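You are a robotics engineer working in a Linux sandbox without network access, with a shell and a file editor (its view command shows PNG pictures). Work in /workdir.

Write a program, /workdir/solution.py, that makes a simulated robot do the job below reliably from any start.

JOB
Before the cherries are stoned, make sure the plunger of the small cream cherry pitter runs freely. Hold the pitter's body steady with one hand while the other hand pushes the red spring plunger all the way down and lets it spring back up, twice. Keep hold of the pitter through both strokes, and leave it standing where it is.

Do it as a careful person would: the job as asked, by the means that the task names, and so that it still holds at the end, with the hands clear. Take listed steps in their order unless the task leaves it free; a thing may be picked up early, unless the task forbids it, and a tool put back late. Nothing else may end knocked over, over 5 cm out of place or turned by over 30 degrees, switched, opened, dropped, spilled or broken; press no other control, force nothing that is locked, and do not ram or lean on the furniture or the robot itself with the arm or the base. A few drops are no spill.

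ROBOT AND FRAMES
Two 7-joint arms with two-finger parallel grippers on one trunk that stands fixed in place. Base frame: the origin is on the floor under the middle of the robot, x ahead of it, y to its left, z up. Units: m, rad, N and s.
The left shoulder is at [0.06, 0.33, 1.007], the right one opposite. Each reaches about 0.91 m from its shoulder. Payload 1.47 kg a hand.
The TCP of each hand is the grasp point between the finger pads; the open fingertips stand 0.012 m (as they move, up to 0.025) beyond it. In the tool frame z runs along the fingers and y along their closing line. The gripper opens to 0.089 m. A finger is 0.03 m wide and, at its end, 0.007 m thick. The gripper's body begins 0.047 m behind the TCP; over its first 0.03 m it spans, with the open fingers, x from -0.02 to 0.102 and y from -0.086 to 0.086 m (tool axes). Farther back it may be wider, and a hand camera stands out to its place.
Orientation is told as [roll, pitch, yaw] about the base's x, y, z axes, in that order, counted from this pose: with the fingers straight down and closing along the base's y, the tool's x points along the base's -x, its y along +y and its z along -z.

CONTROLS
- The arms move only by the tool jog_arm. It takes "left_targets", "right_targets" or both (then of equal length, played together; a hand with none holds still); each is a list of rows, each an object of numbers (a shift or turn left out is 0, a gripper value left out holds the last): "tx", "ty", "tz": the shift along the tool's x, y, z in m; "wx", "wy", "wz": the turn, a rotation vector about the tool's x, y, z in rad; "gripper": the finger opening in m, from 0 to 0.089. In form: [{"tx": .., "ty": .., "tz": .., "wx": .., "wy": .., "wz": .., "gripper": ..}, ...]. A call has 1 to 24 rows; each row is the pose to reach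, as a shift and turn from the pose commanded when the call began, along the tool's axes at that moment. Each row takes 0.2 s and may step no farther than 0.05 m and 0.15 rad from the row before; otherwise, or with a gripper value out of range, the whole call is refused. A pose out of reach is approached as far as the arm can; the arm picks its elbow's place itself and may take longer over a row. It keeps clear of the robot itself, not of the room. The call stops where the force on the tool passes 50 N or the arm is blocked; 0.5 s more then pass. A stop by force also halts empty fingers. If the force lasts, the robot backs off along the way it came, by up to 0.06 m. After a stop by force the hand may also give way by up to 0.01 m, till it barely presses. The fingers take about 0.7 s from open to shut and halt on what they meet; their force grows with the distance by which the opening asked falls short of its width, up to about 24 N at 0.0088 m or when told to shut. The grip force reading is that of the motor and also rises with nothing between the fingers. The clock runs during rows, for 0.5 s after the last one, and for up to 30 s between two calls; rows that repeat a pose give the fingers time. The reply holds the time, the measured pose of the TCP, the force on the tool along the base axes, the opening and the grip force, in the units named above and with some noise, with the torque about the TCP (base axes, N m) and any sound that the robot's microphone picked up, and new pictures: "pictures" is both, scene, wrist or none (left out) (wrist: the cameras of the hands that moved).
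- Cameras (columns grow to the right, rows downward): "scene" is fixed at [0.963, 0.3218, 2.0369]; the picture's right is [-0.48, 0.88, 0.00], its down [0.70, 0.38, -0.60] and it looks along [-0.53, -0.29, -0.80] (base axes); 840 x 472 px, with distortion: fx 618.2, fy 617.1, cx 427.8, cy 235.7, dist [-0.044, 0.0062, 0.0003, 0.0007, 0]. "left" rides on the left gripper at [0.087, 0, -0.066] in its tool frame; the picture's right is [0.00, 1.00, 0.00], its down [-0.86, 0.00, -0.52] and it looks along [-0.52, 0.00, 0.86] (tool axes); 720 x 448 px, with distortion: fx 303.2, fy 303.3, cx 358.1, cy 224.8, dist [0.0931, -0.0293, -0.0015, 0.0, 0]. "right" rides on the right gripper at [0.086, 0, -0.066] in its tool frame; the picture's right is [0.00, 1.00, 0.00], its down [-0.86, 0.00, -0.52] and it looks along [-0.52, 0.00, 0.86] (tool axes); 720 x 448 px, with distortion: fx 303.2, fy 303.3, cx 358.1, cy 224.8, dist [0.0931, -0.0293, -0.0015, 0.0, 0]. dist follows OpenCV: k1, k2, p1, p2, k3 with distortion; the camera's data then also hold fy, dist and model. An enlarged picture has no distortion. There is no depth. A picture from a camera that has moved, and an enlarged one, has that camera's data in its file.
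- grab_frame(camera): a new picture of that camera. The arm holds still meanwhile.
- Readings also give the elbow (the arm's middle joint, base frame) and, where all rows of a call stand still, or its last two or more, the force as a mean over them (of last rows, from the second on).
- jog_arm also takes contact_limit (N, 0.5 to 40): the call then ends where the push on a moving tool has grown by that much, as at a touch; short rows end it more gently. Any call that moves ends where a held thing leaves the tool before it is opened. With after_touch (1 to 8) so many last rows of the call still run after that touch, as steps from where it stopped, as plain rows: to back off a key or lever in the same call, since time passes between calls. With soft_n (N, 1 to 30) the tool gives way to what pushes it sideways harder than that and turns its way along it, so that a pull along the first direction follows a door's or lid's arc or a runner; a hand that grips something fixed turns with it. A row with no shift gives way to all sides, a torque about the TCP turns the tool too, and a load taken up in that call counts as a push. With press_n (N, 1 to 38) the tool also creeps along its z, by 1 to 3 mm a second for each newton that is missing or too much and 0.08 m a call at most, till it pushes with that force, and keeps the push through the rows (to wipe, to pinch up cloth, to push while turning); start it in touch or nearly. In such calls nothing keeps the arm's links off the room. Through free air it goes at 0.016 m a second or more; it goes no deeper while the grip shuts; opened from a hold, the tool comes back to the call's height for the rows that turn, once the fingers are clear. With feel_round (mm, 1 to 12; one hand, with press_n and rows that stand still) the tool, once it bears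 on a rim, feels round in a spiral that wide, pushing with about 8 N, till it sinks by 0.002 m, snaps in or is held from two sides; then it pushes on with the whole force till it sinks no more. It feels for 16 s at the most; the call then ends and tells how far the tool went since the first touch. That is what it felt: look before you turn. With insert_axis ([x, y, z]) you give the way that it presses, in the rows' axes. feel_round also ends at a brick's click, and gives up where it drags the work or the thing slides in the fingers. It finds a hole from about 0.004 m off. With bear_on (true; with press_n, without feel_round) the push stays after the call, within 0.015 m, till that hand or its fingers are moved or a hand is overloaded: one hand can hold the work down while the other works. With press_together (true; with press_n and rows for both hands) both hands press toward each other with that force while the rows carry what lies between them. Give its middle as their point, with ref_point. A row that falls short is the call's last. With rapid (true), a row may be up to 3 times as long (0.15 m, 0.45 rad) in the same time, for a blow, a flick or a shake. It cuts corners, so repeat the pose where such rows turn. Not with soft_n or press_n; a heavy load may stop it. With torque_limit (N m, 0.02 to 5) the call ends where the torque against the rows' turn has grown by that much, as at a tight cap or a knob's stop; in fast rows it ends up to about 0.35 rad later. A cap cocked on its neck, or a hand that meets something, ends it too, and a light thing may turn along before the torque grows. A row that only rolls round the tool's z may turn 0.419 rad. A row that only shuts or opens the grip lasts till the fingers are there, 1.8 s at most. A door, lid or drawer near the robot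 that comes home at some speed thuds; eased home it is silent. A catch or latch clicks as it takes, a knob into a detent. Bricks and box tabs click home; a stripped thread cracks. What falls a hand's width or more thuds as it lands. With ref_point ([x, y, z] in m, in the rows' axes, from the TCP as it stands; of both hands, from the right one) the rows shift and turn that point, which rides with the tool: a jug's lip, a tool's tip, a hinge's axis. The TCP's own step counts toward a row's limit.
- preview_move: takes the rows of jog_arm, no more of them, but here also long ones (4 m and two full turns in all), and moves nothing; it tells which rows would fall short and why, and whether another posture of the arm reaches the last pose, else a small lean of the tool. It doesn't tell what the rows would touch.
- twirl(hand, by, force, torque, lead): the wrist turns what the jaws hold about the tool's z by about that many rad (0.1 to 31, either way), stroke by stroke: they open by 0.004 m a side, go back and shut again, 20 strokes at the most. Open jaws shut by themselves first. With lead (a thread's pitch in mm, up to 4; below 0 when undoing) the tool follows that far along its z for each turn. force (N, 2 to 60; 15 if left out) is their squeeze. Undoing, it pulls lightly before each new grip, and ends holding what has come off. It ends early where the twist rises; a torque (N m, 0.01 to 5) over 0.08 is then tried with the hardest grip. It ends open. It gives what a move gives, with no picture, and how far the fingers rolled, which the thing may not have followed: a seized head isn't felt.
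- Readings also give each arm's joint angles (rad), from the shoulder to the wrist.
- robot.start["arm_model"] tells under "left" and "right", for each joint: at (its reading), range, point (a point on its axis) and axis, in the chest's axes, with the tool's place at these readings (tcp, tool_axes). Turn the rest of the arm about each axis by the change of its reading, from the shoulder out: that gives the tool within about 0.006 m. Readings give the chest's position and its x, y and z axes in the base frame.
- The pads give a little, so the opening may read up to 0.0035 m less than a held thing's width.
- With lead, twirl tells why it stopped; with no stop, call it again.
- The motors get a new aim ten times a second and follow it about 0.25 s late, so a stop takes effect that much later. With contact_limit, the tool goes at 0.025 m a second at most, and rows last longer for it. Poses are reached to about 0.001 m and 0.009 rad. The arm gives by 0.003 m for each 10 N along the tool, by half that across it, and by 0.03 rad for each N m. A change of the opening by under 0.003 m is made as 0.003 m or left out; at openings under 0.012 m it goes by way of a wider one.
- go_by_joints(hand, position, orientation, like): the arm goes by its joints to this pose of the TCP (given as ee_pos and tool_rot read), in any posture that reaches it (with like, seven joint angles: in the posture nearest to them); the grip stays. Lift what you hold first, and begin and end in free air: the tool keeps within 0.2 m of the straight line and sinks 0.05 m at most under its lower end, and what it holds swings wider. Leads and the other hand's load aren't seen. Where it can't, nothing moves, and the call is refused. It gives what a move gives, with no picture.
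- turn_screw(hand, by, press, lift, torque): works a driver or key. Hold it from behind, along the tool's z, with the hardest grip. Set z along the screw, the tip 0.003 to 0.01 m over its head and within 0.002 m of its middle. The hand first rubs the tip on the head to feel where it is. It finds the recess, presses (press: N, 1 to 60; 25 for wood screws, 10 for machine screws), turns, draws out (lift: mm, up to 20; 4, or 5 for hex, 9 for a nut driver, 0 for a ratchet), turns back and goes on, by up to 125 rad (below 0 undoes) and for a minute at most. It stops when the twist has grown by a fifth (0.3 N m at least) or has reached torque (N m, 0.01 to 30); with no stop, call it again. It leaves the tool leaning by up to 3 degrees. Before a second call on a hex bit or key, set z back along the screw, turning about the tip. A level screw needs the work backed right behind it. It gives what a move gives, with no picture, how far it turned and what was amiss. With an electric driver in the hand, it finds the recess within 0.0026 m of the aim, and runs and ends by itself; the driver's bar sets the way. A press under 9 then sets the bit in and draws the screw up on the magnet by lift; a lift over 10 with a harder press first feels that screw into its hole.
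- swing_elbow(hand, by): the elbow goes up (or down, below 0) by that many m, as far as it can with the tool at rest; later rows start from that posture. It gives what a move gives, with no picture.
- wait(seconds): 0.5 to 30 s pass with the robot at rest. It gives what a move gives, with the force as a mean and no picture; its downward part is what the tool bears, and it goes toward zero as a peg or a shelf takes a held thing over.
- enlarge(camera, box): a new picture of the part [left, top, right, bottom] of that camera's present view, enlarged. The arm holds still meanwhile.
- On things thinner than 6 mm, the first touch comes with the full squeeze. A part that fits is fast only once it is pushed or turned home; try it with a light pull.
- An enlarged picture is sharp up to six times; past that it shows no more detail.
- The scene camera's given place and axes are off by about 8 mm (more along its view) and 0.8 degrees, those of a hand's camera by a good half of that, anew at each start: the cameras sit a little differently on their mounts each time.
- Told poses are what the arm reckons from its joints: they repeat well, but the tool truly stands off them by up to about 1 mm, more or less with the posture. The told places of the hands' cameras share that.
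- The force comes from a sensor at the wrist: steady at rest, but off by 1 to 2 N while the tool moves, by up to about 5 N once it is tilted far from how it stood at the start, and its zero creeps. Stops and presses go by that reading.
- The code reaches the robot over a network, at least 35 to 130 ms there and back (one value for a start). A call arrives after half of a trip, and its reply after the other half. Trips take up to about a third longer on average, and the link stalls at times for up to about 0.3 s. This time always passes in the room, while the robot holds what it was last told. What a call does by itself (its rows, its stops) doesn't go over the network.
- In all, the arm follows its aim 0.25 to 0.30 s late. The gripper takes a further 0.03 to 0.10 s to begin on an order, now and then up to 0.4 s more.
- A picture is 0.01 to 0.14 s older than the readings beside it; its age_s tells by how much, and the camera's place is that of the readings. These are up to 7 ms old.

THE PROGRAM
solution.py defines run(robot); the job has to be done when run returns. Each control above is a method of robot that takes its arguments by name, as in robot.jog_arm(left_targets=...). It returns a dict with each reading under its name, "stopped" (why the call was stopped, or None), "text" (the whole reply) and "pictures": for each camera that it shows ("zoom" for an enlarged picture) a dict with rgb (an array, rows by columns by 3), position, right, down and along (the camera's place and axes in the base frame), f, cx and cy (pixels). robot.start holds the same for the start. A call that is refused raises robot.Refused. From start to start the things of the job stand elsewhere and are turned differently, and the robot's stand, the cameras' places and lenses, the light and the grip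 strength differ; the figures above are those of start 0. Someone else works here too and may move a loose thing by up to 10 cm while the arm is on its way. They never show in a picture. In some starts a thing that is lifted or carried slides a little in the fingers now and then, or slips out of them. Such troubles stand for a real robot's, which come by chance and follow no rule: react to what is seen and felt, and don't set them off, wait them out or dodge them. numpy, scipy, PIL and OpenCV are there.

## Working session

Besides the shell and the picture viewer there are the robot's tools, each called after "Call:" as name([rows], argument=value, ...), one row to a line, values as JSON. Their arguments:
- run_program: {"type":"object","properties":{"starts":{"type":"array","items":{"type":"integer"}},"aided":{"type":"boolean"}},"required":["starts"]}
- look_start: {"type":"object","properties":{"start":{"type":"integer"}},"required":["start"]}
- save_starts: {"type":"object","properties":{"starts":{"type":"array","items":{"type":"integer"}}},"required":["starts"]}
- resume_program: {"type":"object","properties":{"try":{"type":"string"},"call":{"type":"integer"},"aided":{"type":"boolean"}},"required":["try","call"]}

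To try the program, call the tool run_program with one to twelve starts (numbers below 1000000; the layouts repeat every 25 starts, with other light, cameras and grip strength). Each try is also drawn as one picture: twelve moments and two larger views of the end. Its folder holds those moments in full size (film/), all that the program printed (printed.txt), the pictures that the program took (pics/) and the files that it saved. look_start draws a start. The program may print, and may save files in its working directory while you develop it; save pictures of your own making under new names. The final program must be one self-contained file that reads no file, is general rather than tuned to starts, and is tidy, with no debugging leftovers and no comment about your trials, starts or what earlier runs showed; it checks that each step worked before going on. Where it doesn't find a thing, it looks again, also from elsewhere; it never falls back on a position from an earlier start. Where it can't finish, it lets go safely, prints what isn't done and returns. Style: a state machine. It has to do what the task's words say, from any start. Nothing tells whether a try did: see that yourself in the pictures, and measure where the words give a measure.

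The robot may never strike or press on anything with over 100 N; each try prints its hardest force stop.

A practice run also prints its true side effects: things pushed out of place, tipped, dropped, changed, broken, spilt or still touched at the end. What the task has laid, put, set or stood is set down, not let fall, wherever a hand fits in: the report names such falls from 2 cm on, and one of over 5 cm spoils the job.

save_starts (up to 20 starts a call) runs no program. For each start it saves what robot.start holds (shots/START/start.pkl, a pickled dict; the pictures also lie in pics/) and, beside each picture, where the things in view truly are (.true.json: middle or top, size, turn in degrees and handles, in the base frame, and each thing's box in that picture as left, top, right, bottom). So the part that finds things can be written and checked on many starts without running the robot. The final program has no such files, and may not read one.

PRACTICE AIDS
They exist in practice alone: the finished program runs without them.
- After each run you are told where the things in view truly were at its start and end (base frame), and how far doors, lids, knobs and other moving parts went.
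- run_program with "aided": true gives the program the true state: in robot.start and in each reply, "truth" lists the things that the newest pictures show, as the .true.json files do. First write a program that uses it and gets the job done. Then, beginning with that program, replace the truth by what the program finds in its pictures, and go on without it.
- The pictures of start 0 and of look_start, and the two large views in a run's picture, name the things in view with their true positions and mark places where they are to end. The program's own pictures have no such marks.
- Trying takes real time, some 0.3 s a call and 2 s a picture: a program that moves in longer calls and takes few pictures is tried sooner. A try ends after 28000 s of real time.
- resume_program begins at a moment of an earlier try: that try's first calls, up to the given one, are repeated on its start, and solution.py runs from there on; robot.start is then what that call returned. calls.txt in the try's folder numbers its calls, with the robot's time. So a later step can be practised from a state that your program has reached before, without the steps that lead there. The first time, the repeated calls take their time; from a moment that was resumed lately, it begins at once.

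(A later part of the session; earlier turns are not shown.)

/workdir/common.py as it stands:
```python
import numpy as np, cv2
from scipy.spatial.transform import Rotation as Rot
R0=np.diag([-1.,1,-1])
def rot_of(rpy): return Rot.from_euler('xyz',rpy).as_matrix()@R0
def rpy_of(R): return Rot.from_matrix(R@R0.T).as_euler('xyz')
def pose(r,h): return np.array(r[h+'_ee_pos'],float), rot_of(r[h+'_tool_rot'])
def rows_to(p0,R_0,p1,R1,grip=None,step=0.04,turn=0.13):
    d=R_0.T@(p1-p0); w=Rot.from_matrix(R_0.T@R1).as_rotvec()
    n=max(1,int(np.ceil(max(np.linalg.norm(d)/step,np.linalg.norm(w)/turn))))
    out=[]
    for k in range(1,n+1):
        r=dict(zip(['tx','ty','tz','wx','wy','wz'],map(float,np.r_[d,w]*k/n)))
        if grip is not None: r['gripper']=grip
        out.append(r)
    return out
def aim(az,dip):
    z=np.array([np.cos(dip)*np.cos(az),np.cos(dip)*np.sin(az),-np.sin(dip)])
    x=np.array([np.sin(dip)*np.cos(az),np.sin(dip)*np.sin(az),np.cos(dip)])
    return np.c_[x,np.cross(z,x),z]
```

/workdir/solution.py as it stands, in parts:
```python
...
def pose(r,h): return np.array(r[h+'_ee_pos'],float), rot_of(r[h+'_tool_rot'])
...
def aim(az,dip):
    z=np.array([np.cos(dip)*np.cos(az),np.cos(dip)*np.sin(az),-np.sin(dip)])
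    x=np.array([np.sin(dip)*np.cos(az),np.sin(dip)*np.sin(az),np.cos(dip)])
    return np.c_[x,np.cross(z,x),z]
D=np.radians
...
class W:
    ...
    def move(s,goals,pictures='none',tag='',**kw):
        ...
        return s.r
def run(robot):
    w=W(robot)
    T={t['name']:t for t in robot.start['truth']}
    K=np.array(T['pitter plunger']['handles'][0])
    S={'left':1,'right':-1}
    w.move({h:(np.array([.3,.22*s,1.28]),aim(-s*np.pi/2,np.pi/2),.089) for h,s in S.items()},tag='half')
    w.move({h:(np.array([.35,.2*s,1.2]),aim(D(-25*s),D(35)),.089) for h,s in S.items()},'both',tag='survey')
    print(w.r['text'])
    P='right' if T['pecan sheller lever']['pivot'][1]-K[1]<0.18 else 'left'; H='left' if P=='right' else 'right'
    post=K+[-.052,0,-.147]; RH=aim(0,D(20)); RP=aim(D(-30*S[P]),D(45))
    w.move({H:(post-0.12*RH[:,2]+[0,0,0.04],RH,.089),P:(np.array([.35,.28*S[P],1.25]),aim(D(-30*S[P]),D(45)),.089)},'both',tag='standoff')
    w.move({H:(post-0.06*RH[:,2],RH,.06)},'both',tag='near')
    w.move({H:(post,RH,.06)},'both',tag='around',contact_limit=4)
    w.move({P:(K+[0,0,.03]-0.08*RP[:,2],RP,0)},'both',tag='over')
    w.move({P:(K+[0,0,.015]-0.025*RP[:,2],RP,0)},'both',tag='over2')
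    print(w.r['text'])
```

```bash
cd /workdir; cat > mont.py <<'E'
import sys
from PIL import Image, ImageDraw
out=sys.argv[1]; cols=int(sys.argv[2]); sc=float(sys.argv[3]); fs=sys.argv[4:]
ims=[Image.open(f).convert('RGB') for f in fs]
ims=[i.resize((int(i.width*sc),int(i.height*sc)),Image.LANCZOS) for i in ims]
w=max(i.width for i in ims);h=max(i.height for i in ims)
M=Image.new('RGB',(w*cols,h*((len(ims)+cols-1)//cols)))
for k,im in enumerate(ims):
    ImageDraw.Draw(im).text((3,3),fs[k].replace('runs/','').replace('/pics',''),fill=(255,255,0)); M.paste(im,((k%cols)*w,(k//cols)*h))
M.save(out)
E
ls runs/005_start6/pics/*.png; python3 mont.py view/a.png 2 1 runs/005_start6/pics/00{2_left,2_right,3_left,3_right,4_right,5_right,6_left,7_left}.png;  python3 mont.py view/b.png 2 1 runs/005_start{3,6}/pics/007_scene.png runs/005_start3/pics/00{3_right,4_right,5_right,7_left}.png
```

```text
runs/005_start6/pics/000_left.png
runs/005_start6/pics/000_right.png
runs/005_start6/pics/000_scene.png
runs/005_start6/pics/002_left.png
runs/005_start6/pics/002_right.png
runs/005_start6/pics/002_scene.png
runs/005_start6/pics/003_left.png
runs/005_start6/pics/003_right.png
runs/005_start6/pics/003_scene.png
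runs/005_start6/pics/004_right.png
runs/005_start6/pics/004_scene.png
runs/005_start6/pics/005_right.png
runs/005_start6/pics/005_scene.png
runs/005_start6/pics/006_left.png
runs/005_start6/pics/006_scene.png
runs/005_start6/pics/007_left.png
runs/005_start6/pics/007_scene.png
```

View /workdir/view/a.png

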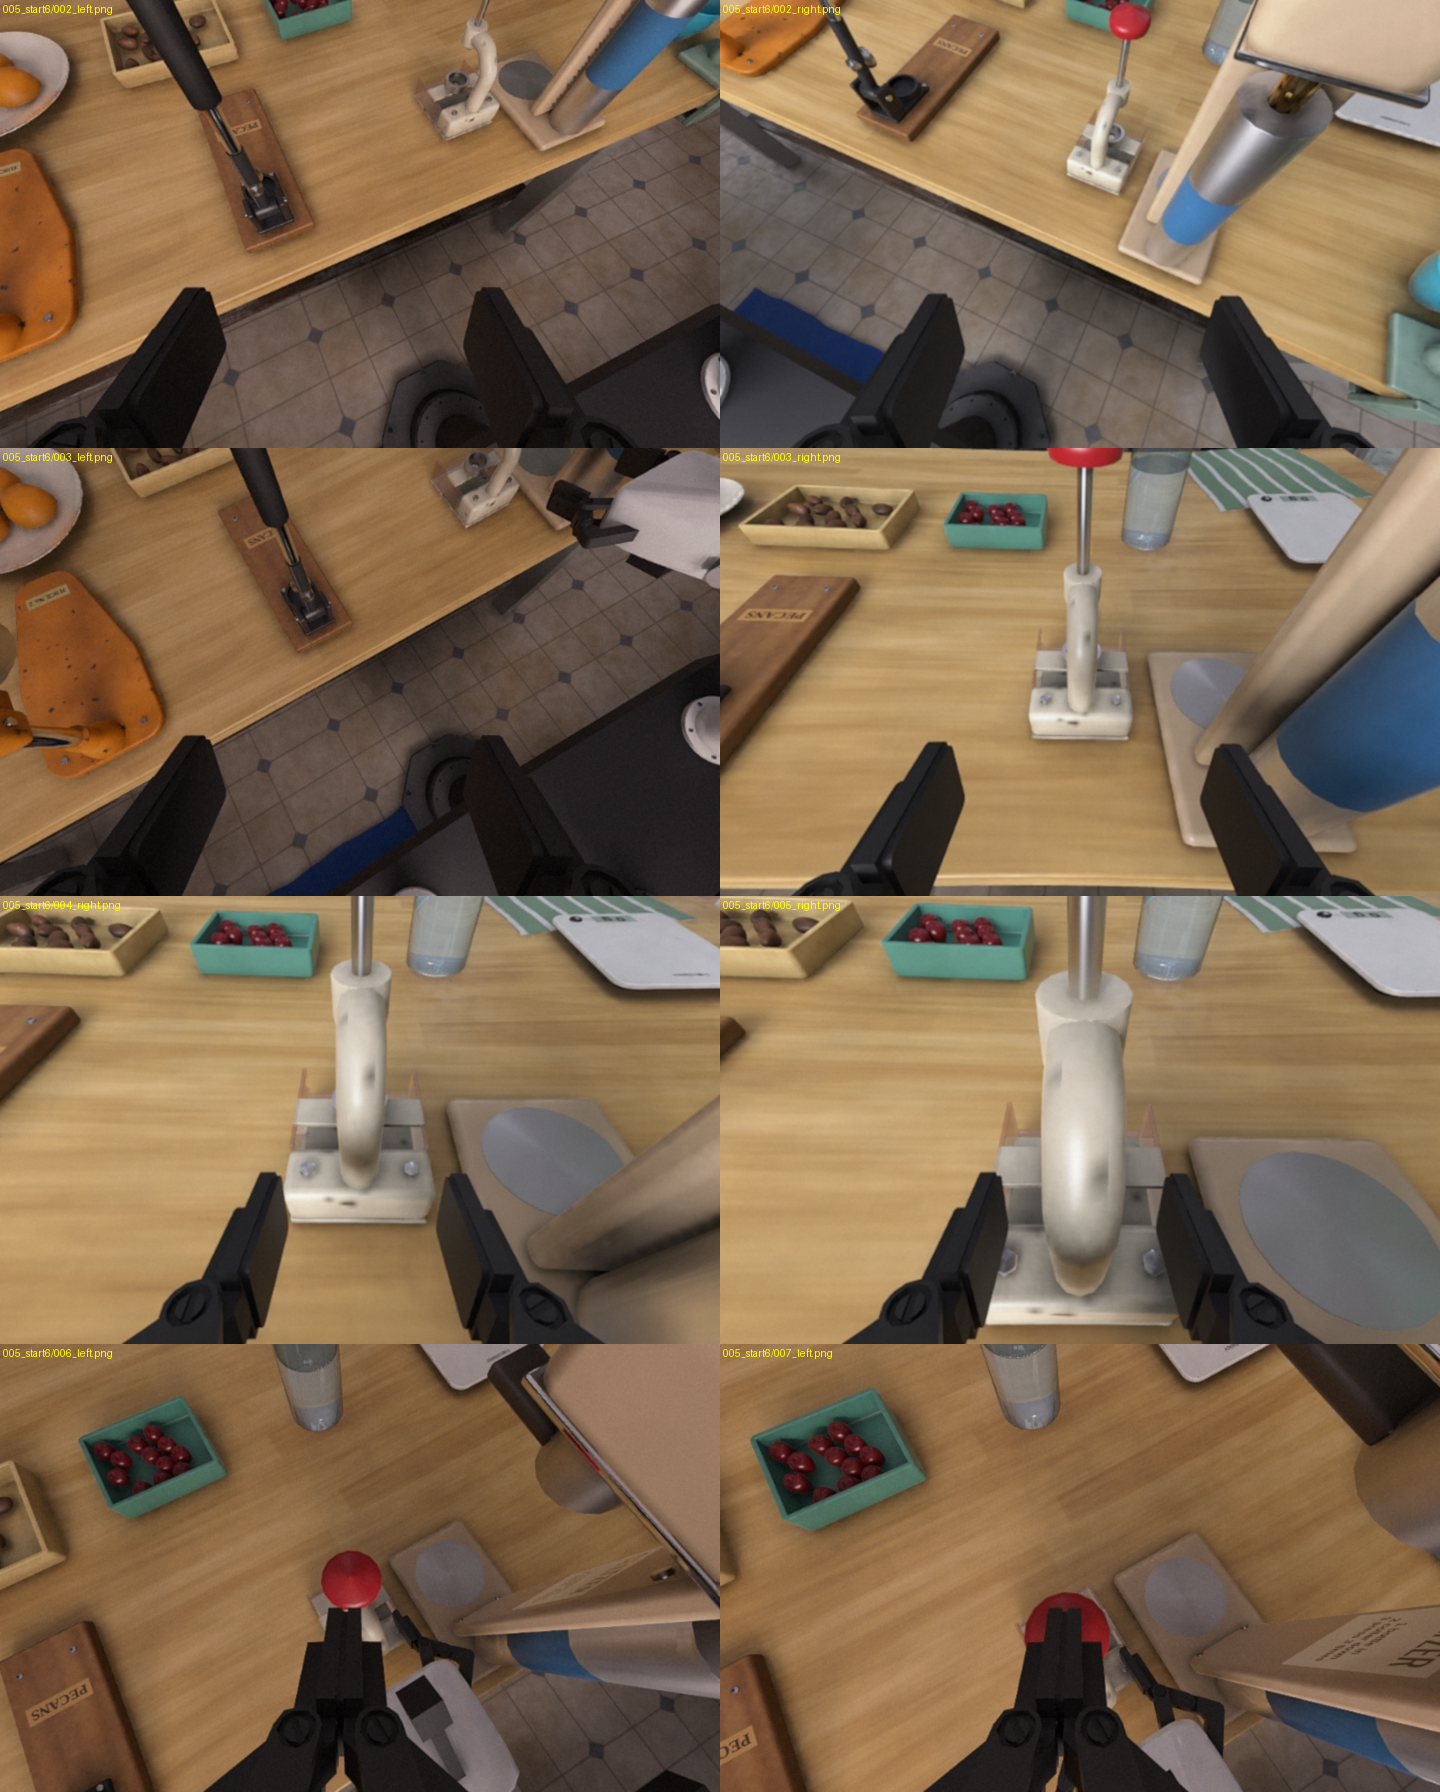

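View /workdir/view/b.png

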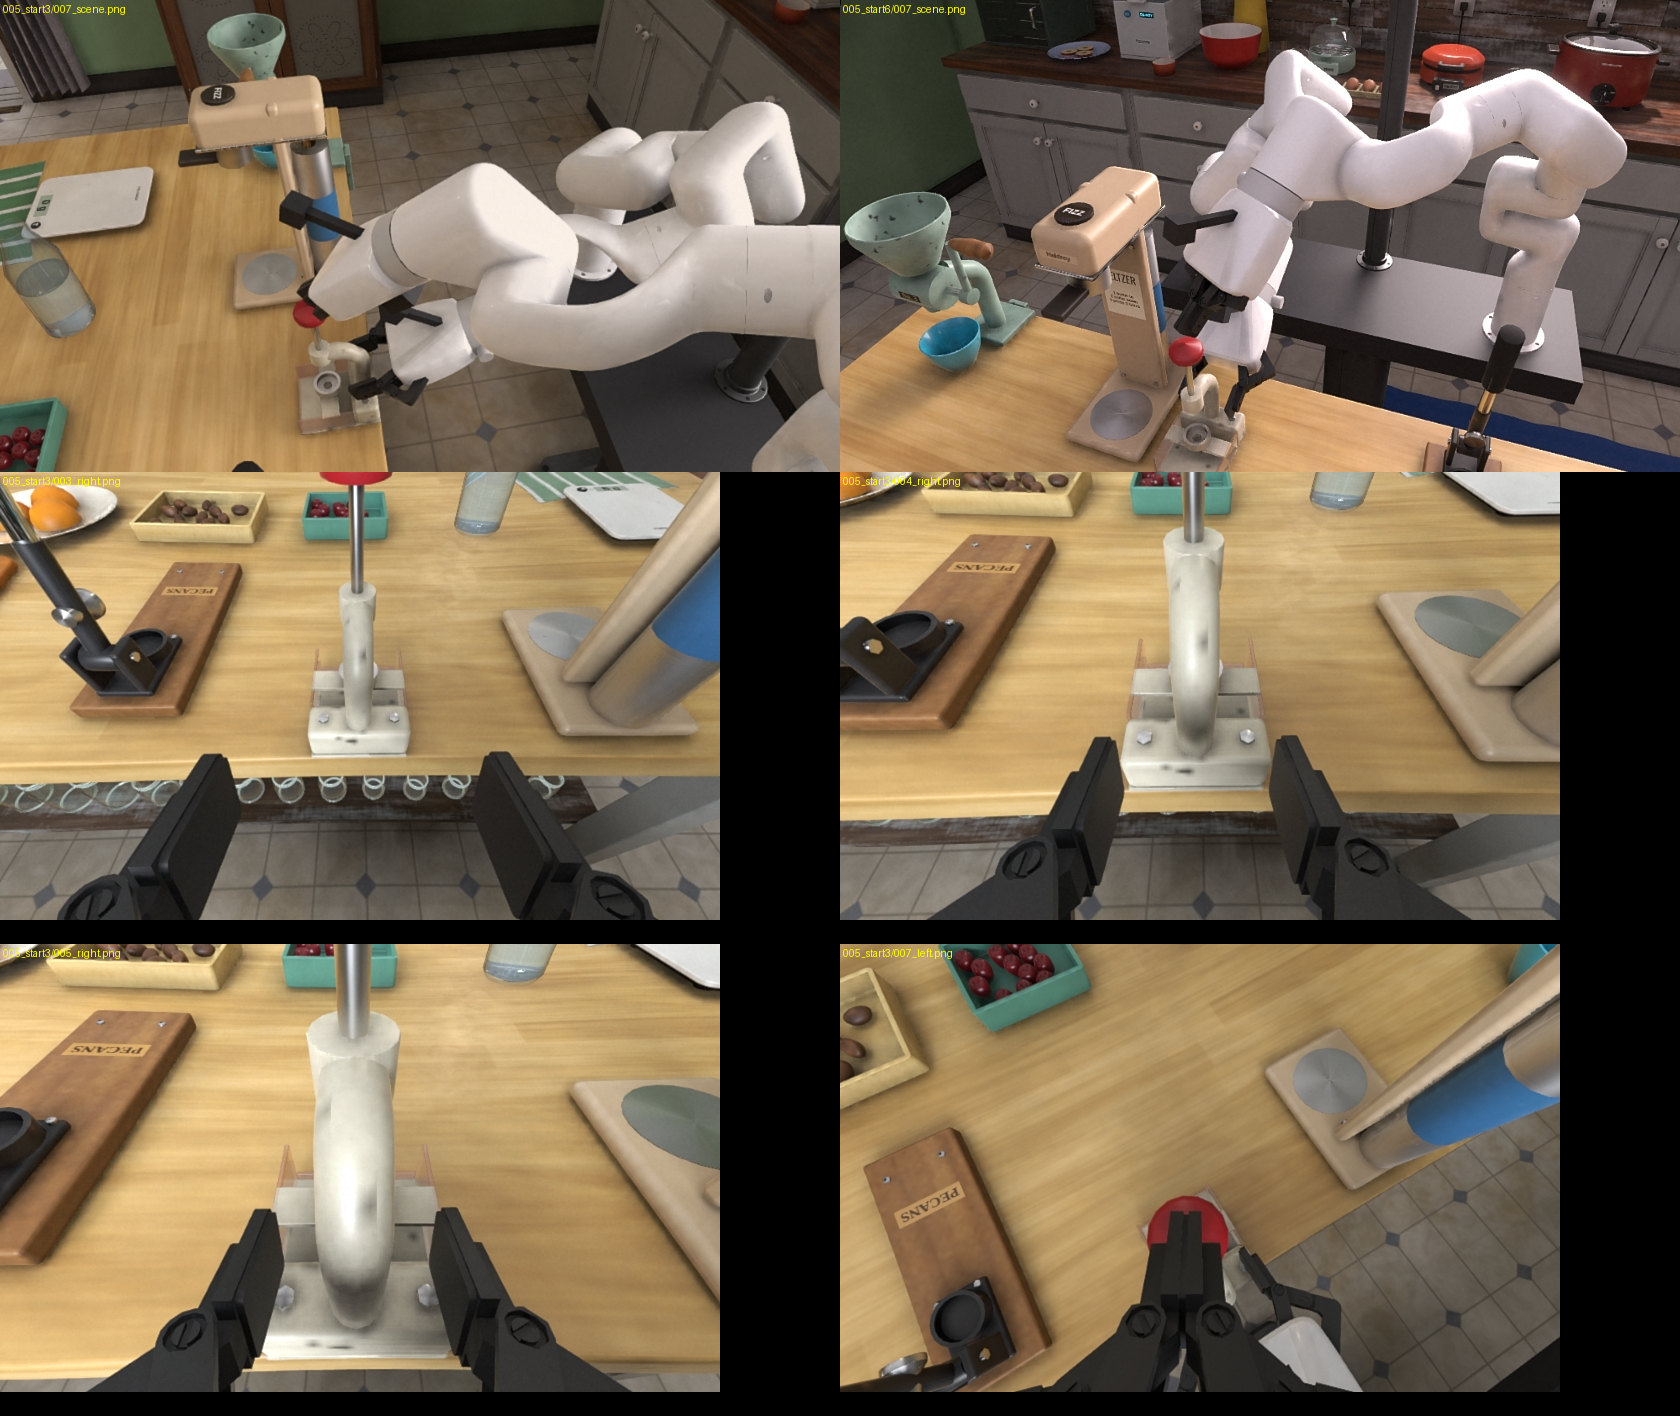

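```bash
cd /workdir; python3 - <<'E'
s=open('solution.py').read()
s=s[:s.index('def run(robot)')]
open('explore_base.py','w').write(s)
s+='''
def run(robot):
    w=W(robot)
    K=np.array([.65,-.115,1.122]); P='left';H='right'; RP=aim(D(-30),D(45))
    w.r=robot.jog_arm(right_targets=[{'gripper':g} for g in (.045,.035,.028,.022,.016,.012,0,0)],pictures='wrist')
    print(w.r['text'][:900])
    tip=np.array([-.015,0,.025])
    for dz in [.008,.004,.002,0,-.002,-.004,-.01,-.02,-.04,-.055,-.06,-.064,-.067,-.069,-.071,-.073,-.075,-.077]:
        p=K+[0,0,dz]-RP@tip
        p0,Ra=pose(w.r,P)
        if dz==.008: cmd=p0
        v=Ra.T@(p-cmd); cmd=p
        row=dict(zip(['tx','ty','tz'],map(float,v)))
        if dz==.008: row.update(zip(['wx','wy','wz'],map(float,Rot.from_matrix(Ra.T@RP).as_rotvec())))
        w.r=robot.jog_arm(left_targets=[row]*3,pictures='both' if dz in(-.064,) else 'none')
        p1,R1=pose(w.r,P)
        print(dz,p1+R1@tip-K,w.r['left_wrist_force'],w.r['left_torque'],'H',w.r['right_wrist_force'],w.r['right_grip_width'],w.r['right_grip_force'],w.r['stopped'])
        if w.r['stopped'] or w.r['left_wrist_force'][2]>38: break
    print(w.r['text'])
    w.move({P:(K+[0,0,.02]-RP@tip,RP,0)},'both',tag='up')
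    print(w.r['text'][-600:])
'''
open('solution.py','w').write(s)
E
```

```text
(no output)
```

Call:
resume_program(try="runs/005_start6", call=7, aided=true)

```text
start 6: the program ran to its end; ended at 43 s after 20 calls; force stops 0; side effects: pitter is still touched; picture: runs/006_start6/film.png
truly, at the start (base frame, m): cherry pitter middle [0.639, -0.115, 0.969], turned 90.0 degrees; pitter plunger middle [0.65, -0.115, 1.096], slid to -0.0 (shut 0.0, open 0.066); pecan sheller lever middle [0.578, 0.23, 1.082], turned to 80.0 degrees (shut 0.0, open 80.0); gas key middle [0.63, -0.25, 1.262], slid to -0.0 (shut 0.0, open 0.002); seltzer maker middle [0.595, -0.25, 1.08], turned 90.0 degrees; sealing collar middle [0.634, -0.25, 1.198], slid to 0.0006 (shut 0.0, open 0.037)
truly, at the end (base frame, m): cherry pitter middle [0.639, -0.116, 0.969], turned 89.0 degrees; pitter plunger middle [0.65, -0.116, 1.096], slid to -0.0 (shut 0.0, open 0.066); sealing collar middle [0.634, -0.25, 1.198], slid to 0.0006 (shut 0.0, open 0.037); seltzer maker middle [0.595, -0.25, 1.08], turned 90.0 degrees; gas key middle [0.63, -0.25, 1.262], slid to -0.0 (shut 0.0, open 0.002); pecan sheller middle [0.67, 0.23, 0.937], turned 90.0 degrees; pecan sheller lever middle [0.578, 0.23, 1.082], turned to 80.0 degrees (shut 0.0, open 80.0); ice crusher crank middle [0.62, -0.467, 1.129], turned to -0.0 degrees (shut 0.0, open 360.0); cherry middle [0.941, -0.003, 0.917], turned 60.0 degrees; seltzer bottle middle [0.95, -0.22, 1.005], turned -90.0 degrees; cherry middle [0.94, 0.026, 0.917], turned -65.0 degrees; cherry middle [0.941, 0.054, 0.917], turned 75.0 degrees; cherry middle [0.967, -0.012, 0.917], turned 113.0 degrees; cherry middle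 [0.961, 0.012, 0.917], turned 64.0 degrees; cherry punnet middle [0.98, 0.02, 0.917], turned -90.0 degrees; cherry middle [0.989, -0.001, 0.917], turned -177.0 degrees
truly, parts that move: pitter plunger slides from 0 (shut) to 66 (open) mm: -0 at the start, -0 to 66 on the way, -0 at the end; pecan sheller lever turns from 0 (shut) to 80 (open) degrees: 80 at the start, 80 to 80 on the way, 80 at the end; gas key slides from 0 (shut) to 2 (open) mm: -0 at the start, -0 to -0 on the way, -0 at the end; sealing collar slides from 0 (shut) to 37 (open) mm: 0.6 at the start, 0.6 to 0.6 on the way, 0.6 at the end; ice crusher crank turns from 0 (shut) to 360 (open) degrees: -0 at the start, -0 to -0 on the way, -0 at the end
 H [0.4, 0.3, 0.2] 0.0215 27.5 None
-0.06 [-0.0003  0.0003 -0.0554] [-1.2, -0.3, 6.0] [0.05, 0.04, 0.04] H [1.1, -0.5, 0.2] 0.0215 27.0 None
-0.064 [-0.0005  0.0004 -0.0591] [-0.2, -0.3, 6.4] [0.04, 0.04, 0.02] H [0.9, 0.2, 0.2] 0.0215 27.2 None
-0.067 [-0.0005  0.0003 -0.0615] [-1.4, -0.3, 6.7] [0.06, 0.07, 0.04] H [1.2, -0.3, 0.2] 0.0215 27.5 None
-0.069 [-0.0002  0.0006 -0.0636] [-2.3, 0.1, 6.9] [0.07, 0.03, 0.06] H [1.0, 0.0, 0.3] 0.0215 27.8 None
-0.071 [-0.0003  0.0005 -0.0656] [-1.9, 0.2, 7.0] [0.04, 0.06, 0.03] H [1.0, 0.5, 0.2] 0.0215 26.9 None
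-0.073 [-0.0002  0.0005 -0.067 ] [0.1, -0.7, 7.3] [0.02, -0.01, 0.04] H [1.1, 0.0, 0.3] 0.0215 27.4 None
-0.075 [-0.0001  0.0004 -0.0671] [-2.0, 0.3, 9.4] [0.04, 0.01, 0.05] H [1.6, -0.5, 0.2] 0.0215 27.1 None
-0.077 [-0.0002  0.0004 -0.0671] [-0.7, 0.2, 10.4] [0.06, -0.02, 0.06] H [1.2, -0.3, 0.2] 0.0215 27.3 None
time: 41.6
left_ee_pos: [0.6434, -0.1109, 1.0831]
left_tool_rot: [-0.002, 0.798, 2.616]
left_wrist_force: [-0.7, 0.2, 10.4]
left_mean force: [-0.72, 0.26, 10.28]
left_torque: [0.06, -0.02, 0.06]
left_grip_width: 0.0
left_grip_force: 21.6
left_joint angles: [0.213, 0.433, 0.538, 1.546, -0.646, 0.483, 0.559]
left_elbow: [0.2139, 0.2691, 1.2541]
right_ee_pos: [0.598, -0.1156, 0.9747]
right_tool_rot: [0.002, 1.217, -3.142]
right_wrist_force: [1.2, -0.3, 0.2]
right_mean force: [1.15, 0.05, 0.26]
right_torque: [0.17, 0.07, 0.13]
right_grip_width: 0.0215
right_grip_force: 27.3
right_joint angles: [-1.382, -0.721, 1.866, 2.471, 0.353, -0.534, 0.541]
right_elbow: [0.0709, -0.119, 1.2168]
left joints allow a turn about the tool's z of: [3.84, -3.491]
chest position: [-0.0002, 0.0001, 1.0071]
chest axes: [[1.0, 0.0, 0.0002], [0.0, 1.0, 0.0], [-0.0002, 0.0, 1.0]]
up left t 43.0 err [ 0.0015 -0.0007 -0.01  ] 0.014 q [0.201, 0.449, 0.632, 1.314, -0.559, 0.73, 0.436] el [0.216, 0.2668, 1.2531] F [0.1, -0.4, 0.0] 0.0 None
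left_grip_force: 22.4
left_joint angles: [0.201, 0.449, 0.632, 1.314, -0.559, 0.73, 0.436]
left_elbow: [0.216, 0.2668, 1.2531]
right_ee_pos: [0.5979, -0.1155, 0.9747]
right_tool_rot: [0.002, 1.217, 3.142]
right_wrist_force: [-1.3, 0.4, 1.0]
right_torque: [0.02, 0.31, -0.01]
right_grip_width: 0.0215
right_grip_force: 27.9
right_joint angles: [-1.381, -0.721, 1.864, 2.471, 0.353, -0.532, 0.541]
right_elbow: [0.0709, -0.1201, 1.217]
left joints allow a turn about the tool's z of: [3.665, -2.793]
chest position: [-0.0, 0.0001, 1.0071]
chest axes: [[1.0, 0.0, 0.0], [0.0, 1.0, 0.0], [0.0, 0.0, 1.0]]
```

```bash
cd /workdir; grep -E '^-?0[. ]' runs/006_start6/printed.txt; ls runs/006_start6/pics/*.png; python3 mont.py view/a.png 2 1 runs/006_start6/pics/0*_{right,left,scene}.png
```

```text
0.008 [0.0002 0.0004 0.0083] [0.0, -0.2, 0.1] [0.02, 0.02, 0.02] H [0.4, -0.1, 0.2] 0.0215 27.7 None
0.004 [0.     0.0001 0.0039] [0.2, -0.6, 0.1] [0.06, 0.03, 0.04] H [0.6, 0.0, -0.1] 0.0215 27.8 None
0.002 [0.     0.0002 0.002 ] [0.2, -0.5, 0.0] [0.05, 0.01, 0.03] H [-0.1, -0.4, 0.2] 0.0215 27.8 None
0 [0.0001 0.0004 0.0001] [0.3, -0.5, -0.1] [0.04, 0.02, 0.03] H [-0.1, 0.4, 0.2] 0.0215 28.0 None
-0.002 [ 0.0001  0.0003 -0.0014] [-0.1, -0.5, 1.0] [0.05, 0.01, 0.04] H [0.2, 0.3, 0.2] 0.0215 27.8 None
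-0.004 [ 0.      0.0003 -0.0033] [0.0, -0.6, 1.0] [0.06, 0.0, 0.05] H [0.1, 0.5, 0.3] 0.0215 27.1 None
-0.01 [-0.0004  0.0004 -0.0092] [-0.2, -0.5, 1.6] [0.05, 0.01, 0.05] H [0.4, 0.6, 0.3] 0.0215 27.7 None
-0.02 [-0.0006  0.0005 -0.0185] [0.1, -0.4, 2.4] [0.03, -0.04, 0.05] H [0.7, -0.1, 0.3] 0.0215 28.1 None
-0.04 [-0.0004  0.0005 -0.037 ] [-0.8, -0.7, 4.3] [0.04, 0.02, 0.06] H [0.5, -0.1, 0.3] 0.0215 27.3 None
-0.055 [-0.0004  0.0003 -0.0511] [0.1, -0.1, 5.7] [0.03, 0.02, 0.03] H [0.4, 0.3, 0.2] 0.0215 27.5 None
-0.06 [-0.0003  0.0003 -0.0554] [-1.2, -0.3, 6.0] [0.05, 0.04, 0.04] H [1.1, -0.5, 0.2] 0.0215 27.0 None
-0.064 [-0.0005  0.0004 -0.0591] [-0.2, -0.3, 6.4] [0.04, 0.04, 0.02] H [0.9, 0.2, 0.2] 0.0215 27.2 None
-0.067 [-0.0005  0.0003 -0.0615] [-1.4, -0.3, 6.7] [0.06, 0.07, 0.04] H [1.2, -0.3, 0.2] 0.0215 27.5 None
-0.069 [-0.0002  0.0006 -0.0636] [-2.3, 0.1, 6.9] [0.07, 0.03, 0.06] H [1.0, 0.0, 0.3] 0.0215 27.8 None
-0.071 [-0.0003  0.0005 -0.0656] [-1.9, 0.2, 7.0] [0.04, 0.06, 0.03] H [1.0, 0.5, 0.2] 0.0215 26.9 None
-0.073 [-0.0002  0.0005 -0.067 ] [0.1, -0.7, 7.3] [0.02, -0.01, 0.04] H [1.1, 0.0, 0.3] 0.0215 27.4 None
-0.075 [-0.0001  0.0004 -0.0671] [-2.0, 0.3, 9.4] [0.04, 0.01, 0.05] H [1.6, -0.5, 0.2] 0.0215 27.1 None
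-0.077 [-0.0002  0.0004 -0.0671] [-0.7, 0.2, 10.4] [0.06, -0.02, 0.06] H [1.2, -0.3, 0.2] 0.0215 27.3 None
runs/006_start6/pics/010_left.png
runs/006_start6/pics/010_scene.png
runs/006_start6/pics/011_right.png
runs/006_start6/pics/025_left.png
runs/006_start6/pics/025_scene.png
runs/006_start6/pics/033_left.png
runs/006_start6/pics/033_scene.png
```

View /workdir/view/a.png

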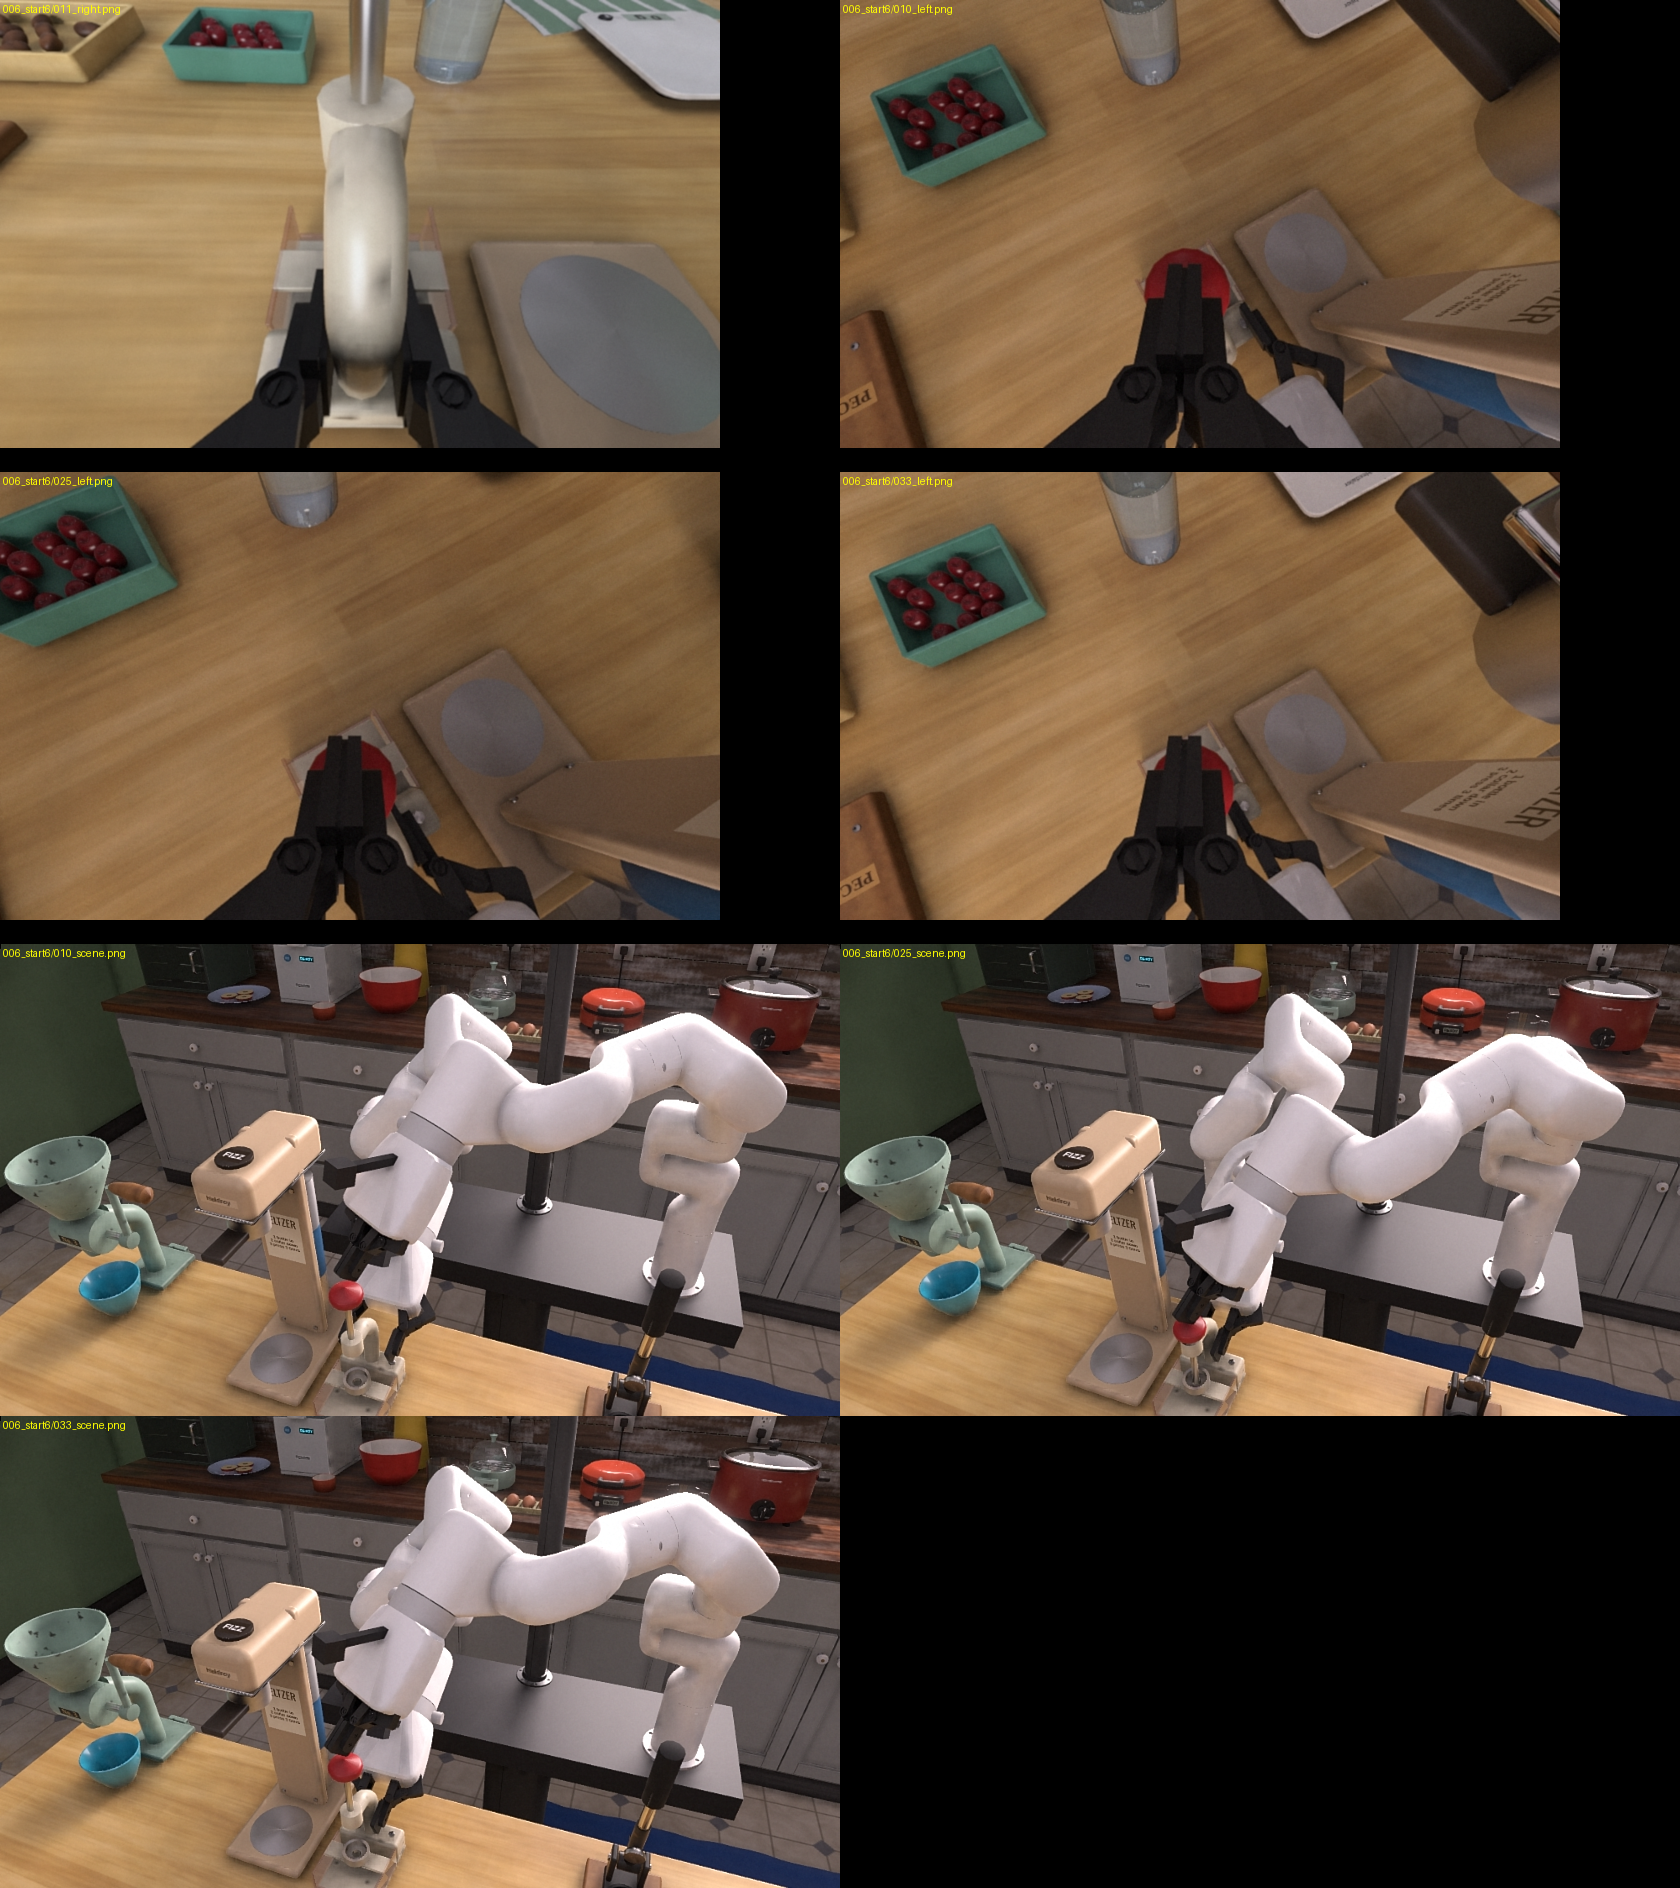

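```bash
cd /workdir; cat explore_base.py > solution.py; cat >> solution.py <<'E'
def run(robot):
    w=W(robot); S={'left':1,'right':-1}
    w.move({h:(np.array([.3,.22*s,1.32]),aim(-s*np.pi/2,np.pi/2),.089) for h,s in S.items()},tag='half')
    w.move({h:(np.array([.40,.17*s,1.38]),aim(D(-20*s),D(38)),.089) for h,s in S.items()},'both',tag='survey')
    w.move({'left':(np.array([.50,.2,1.36]),aim(0,D(20)),0),'right':(np.array([.36,-.05,1.33]),aim(D(90),D(5)),.089)},'both',tag='side')
    print(w.r['left_ee_pos'],w.r['left_tool_rot'])
    pickle.dump({k:v for k,v in w.r.items()},open('side.pkl','wb'))
    w.move({'left':(np.array([.50,.2,1.36]),aim(0,D(20))@Rot.from_rotvec([0,0,D(90)]).as_matrix(),0),'right':(np.array([.36,-.05,1.33]),aim(D(90),D(5)),.089)},'both',tag='top')
    pickle.dump({k:v for k,v in w.r.items()},open('top.pkl','wb'))
    w.move({'left':(np.array([.50,.2,1.36]),aim(0,D(20))@Rot.from_rotvec([0,0,D(90)]).as_matrix(),0.045),'right':(np.array([.36,-.05,1.33]),aim(D(90),D(5)),.089)},'none',tag='top')
    w.move({'left':(np.array([.50,.2,1.36]),aim(0,D(20))@Rot.from_rotvec([0,0,D(90)]).as_matrix(),0.045),'right':(np.array([.36,-.05,1.33]),aim(D(90),D(5)),.089)},'both',tag='top')
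    pickle.dump({k:v for k,v in w.r.items()},open('top45.pkl','wb'))
import pickle
E
```

```text
(no output)
```

Call:
run_program(starts=[3], aided=true)

```text
start 3: the program ran to its end; ended at 15 s after 6 calls; force stops 0; side effects: none; picture: runs/007_start3/film.png
truly, at the start (base frame, m): cherry pitter middle [0.584, 0.0, 0.969], turned 90.0 degrees; pitter plunger middle [0.595, 0.0, 1.096], slid to -0.0 (shut 0.0, open 0.066); seltzer maker middle [0.645, -0.25, 1.08], turned 90.0 degrees; pecan sheller lever middle [0.628, 0.23, 1.082], turned to 80.0 degrees (shut 0.0, open 80.0); gas key middle [0.68, -0.25, 1.262], slid to -0.0 (shut 0.0, open 0.002); sealing collar middle [0.684, -0.25, 1.198], slid to 0.0006 (shut 0.0, open 0.037)
truly, at the end (base frame, m): cherry pitter middle [0.584, 0.0, 0.969], turned 90.0 degrees; pitter plunger middle [0.595, 0.0, 1.096], slid to -0.0 (shut 0.0, open 0.066); pecan sheller lever middle [0.628, 0.23, 1.082], turned to 80.0 degrees (shut 0.0, open 80.0); gas key middle [0.68, -0.25, 1.262], slid to -0.0 (shut 0.0, open 0.002); seltzer maker middle [0.645, -0.25, 1.08], turned 90.0 degrees; sealing collar middle [0.684, -0.25, 1.198], slid to 0.0006 (shut 0.0, open 0.037); citrus press lever middle [0.625, 0.56, 1.232], turned to 80.0 degrees (shut 0.0, open 80.0)
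truly, parts that move: pitter plunger slides from 0 (shut) to 66 (open) mm: -0 at the start, -0 to -0 on the way, -0 at the end; pecan sheller lever turns from 0 (shut) to 80 (open) degrees: 80 at the start, 80 to 80 on the way, 80 at the end; gas key slides from 0 (shut) to 2 (open) mm: -0 at the start, -0 to -0 on the way, -0 at the end; sealing collar slides from 0 (shut) to 37 (open) mm: 0.6 at the start, 0.6 to 0.6 on the way, 0.6 at the end; citrus press lever turns from 0 (shut) to 80 (open) degrees: 80 at the start, 80 to 80 on the way, 80 at the end
half left t 3.2 err [-0.0003  0.0004  0.0001] 0.005 q [0.363, -0.325, 0.038, 1.26, 0.016, 2.201, -1.162] el [0.0189, 0.3439, 1.3011] F [-0.1, 0.0, 0.1] 0.0888 None
half right t 3.2 err [-0.0001 -0.0004 -0.0001] 0.004 q [0.506, -0.325, -0.045, 1.262, -0.019, 2.201, -1.119] el [0.023, -0.3531, 1.3009] F [0.0, 0.0, 0.3] 0.0888 None
survey left t 6.4 err [ 0.001  -0.0001 -0.0009] 0.008 q [0.007, -0.726, 0.215, 1.85, 0.257, 1.108, -0.12] el [-0.096, 0.32, 1.26] F [-0.7, 0.4, -1.1] 0.0888 None
survey right t 6.4 err [ 0.0002  0.0002 -0.0003] 0.004 q [0.131, -0.717, 0.164, 1.857, 0.157, 1.087, -0.044] el [-0.0929, -0.3423, 1.262] F [-0.5, -0.3, 0.4] 0.0888 None
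side left t 9.2 err [-0.0009  0.0005  0.0005] 0.006 q [-0.307, -0.731, 0.447, 2.117, 0.14, 0.482, 0.169] el [-0.086, 0.2601, 1.2572] F [-1.4, 0.8, -1.0] 0.0 None
side right t 9.2 err [ 0.0002 -0.0001 -0.0009] 0.002 q [1.302, -0.853, -0.6, 2.227, 0.904, 0.756, -1.346] el [0.037, -0.5229, 1.2319] F [0.8, 0.5, 1.5] 0.0888 None
[0.4991, 0.2005, 1.3605] [0.014, 1.223, -3.126]
top left t 12.4 err [ 0.0001  0.     -0.0002] 0.005 q [0.038, -0.649, 0.227, 2.108, -0.342, 0.503, -1.065] el [-0.0771, 0.3229, 1.271] F [-1.4, 1.1, -1.5] 0.0 None
top right t 12.4 err [-0.0007  0.      0.0004] 0.002 q [1.299, -0.855, -0.597, 2.227, 0.904, 0.757, -1.342] el [0.037, -0.5229, 1.2319] F [0.4, 1.1, 2.0] 0.0888 None
top left t 13.8 err [ 0.0001 -0.0001 -0.0003] 0.006 q [0.049, -0.649, 0.218, 2.11, -0.337, 0.499, -1.073] el [-0.077, 0.325, 1.2708] F [-1.6, 0.9, -1.6] 0.0451 None
top right t 13.8 err [ 0.0001 -0.0002  0.0005] 0.007 q [1.295, -0.848, -0.597, 2.22, 0.895, 0.766, -1.332] el [0.0362, -0.522, 1.2329] F [0.4, 1.1, 1.7] 0.0888 None
top left t 14.6 err [ 0.0001 -0.0002 -0.0002] 0.008 q [0.04, -0.648, 0.225, 2.108, -0.337, 0.503, -1.059] el [-0.076, 0.324, 1.2709] F [-1.4, 1.0, -1.5] 0.0451 None
top right t 14.6 err [ 0.0003 -0.0003 -0.0008] 0.008 q [1.3, -0.853, -0.6, 2.227, 0.908, 0.757, -1.339] el [0.0371, -0.5229, 1.2321] F [0.3, 1.2, 1.9] 0.0888 None
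```

```bash
cd /workdir; ls runs/007_start3; cat >> common.py <<'E'
def project(c,P):
    d=np.atleast_2d(P)-c['position']; z=d@c['along']; x=d@c['right']/z; y=d@c['down']/z
    k1,k2,p1,p2,k3=c.get('dist',np.zeros(5)); r2=x*x+y*y; k=1+r2*(k1+r2*(k2+r2*k3))
    return np.c_[c['cx']+c['f']*(x*k+2*p1*x*y+p2*(r2+2*x*x)), c['cy']+c.get('fy',c['f'])*(y*k+p1*(r2+2*y*y)+2*p2*x*y)]
E
python3 - <<'E'
from common import *
import pickle
out=[]
for n,ax in (('side',0),('top45',1)):
    r=pickle.load(open('runs/007_start3/%s.pkl'%n,'rb')); c=r['pictures']['right']; p,R=pose(r,'left')
    im=cv2.resize(c['rgb'],None,fx=2,fy=2,interpolation=cv2.INTER_CUBIC)
    for a in np.arange(-.1,.121,.02):
        pts=project(c,[p+R[:,ax]*a+R[:,2]*z for z in np.linspace(-.26,.04,30)])*2
        cv2.polylines(im,[pts.astype(np.int32)],False,(0,255,0) if abs(a)>1e-6 else (255,0,0),1); cv2.putText(im,'%.2f'%a,tuple(pts[-1].astype(int).tolist()),0,.4,(255,255,0))
    for z in np.arange(-.26,.041,.02):
        pts=project(c,[p+R[:,ax]*a+R[:,2]*z for a in np.linspace(-.1,.12,30)])*2
        cv2.polylines(im,[pts.astype(np.int32)],False,(0,255,0) if abs(z)>1e-6 else (255,0,0),1); cv2.putText(im,'%.2f'%z,tuple(pts[0].astype(int).tolist()),0,.4,(255,255,0))
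    out.append(im[:600])
cv2.imwrite('view/a.png',np.vstack(out)[...,::-1])
E
python3 mont.py view/b.png 2 1 runs/007_start3/pics/002_{left,right}.png
```

```text
calls.txt
film
film.png
pics
printed.txt
side.pkl
solution.py
top.pkl
top45.pkl
```

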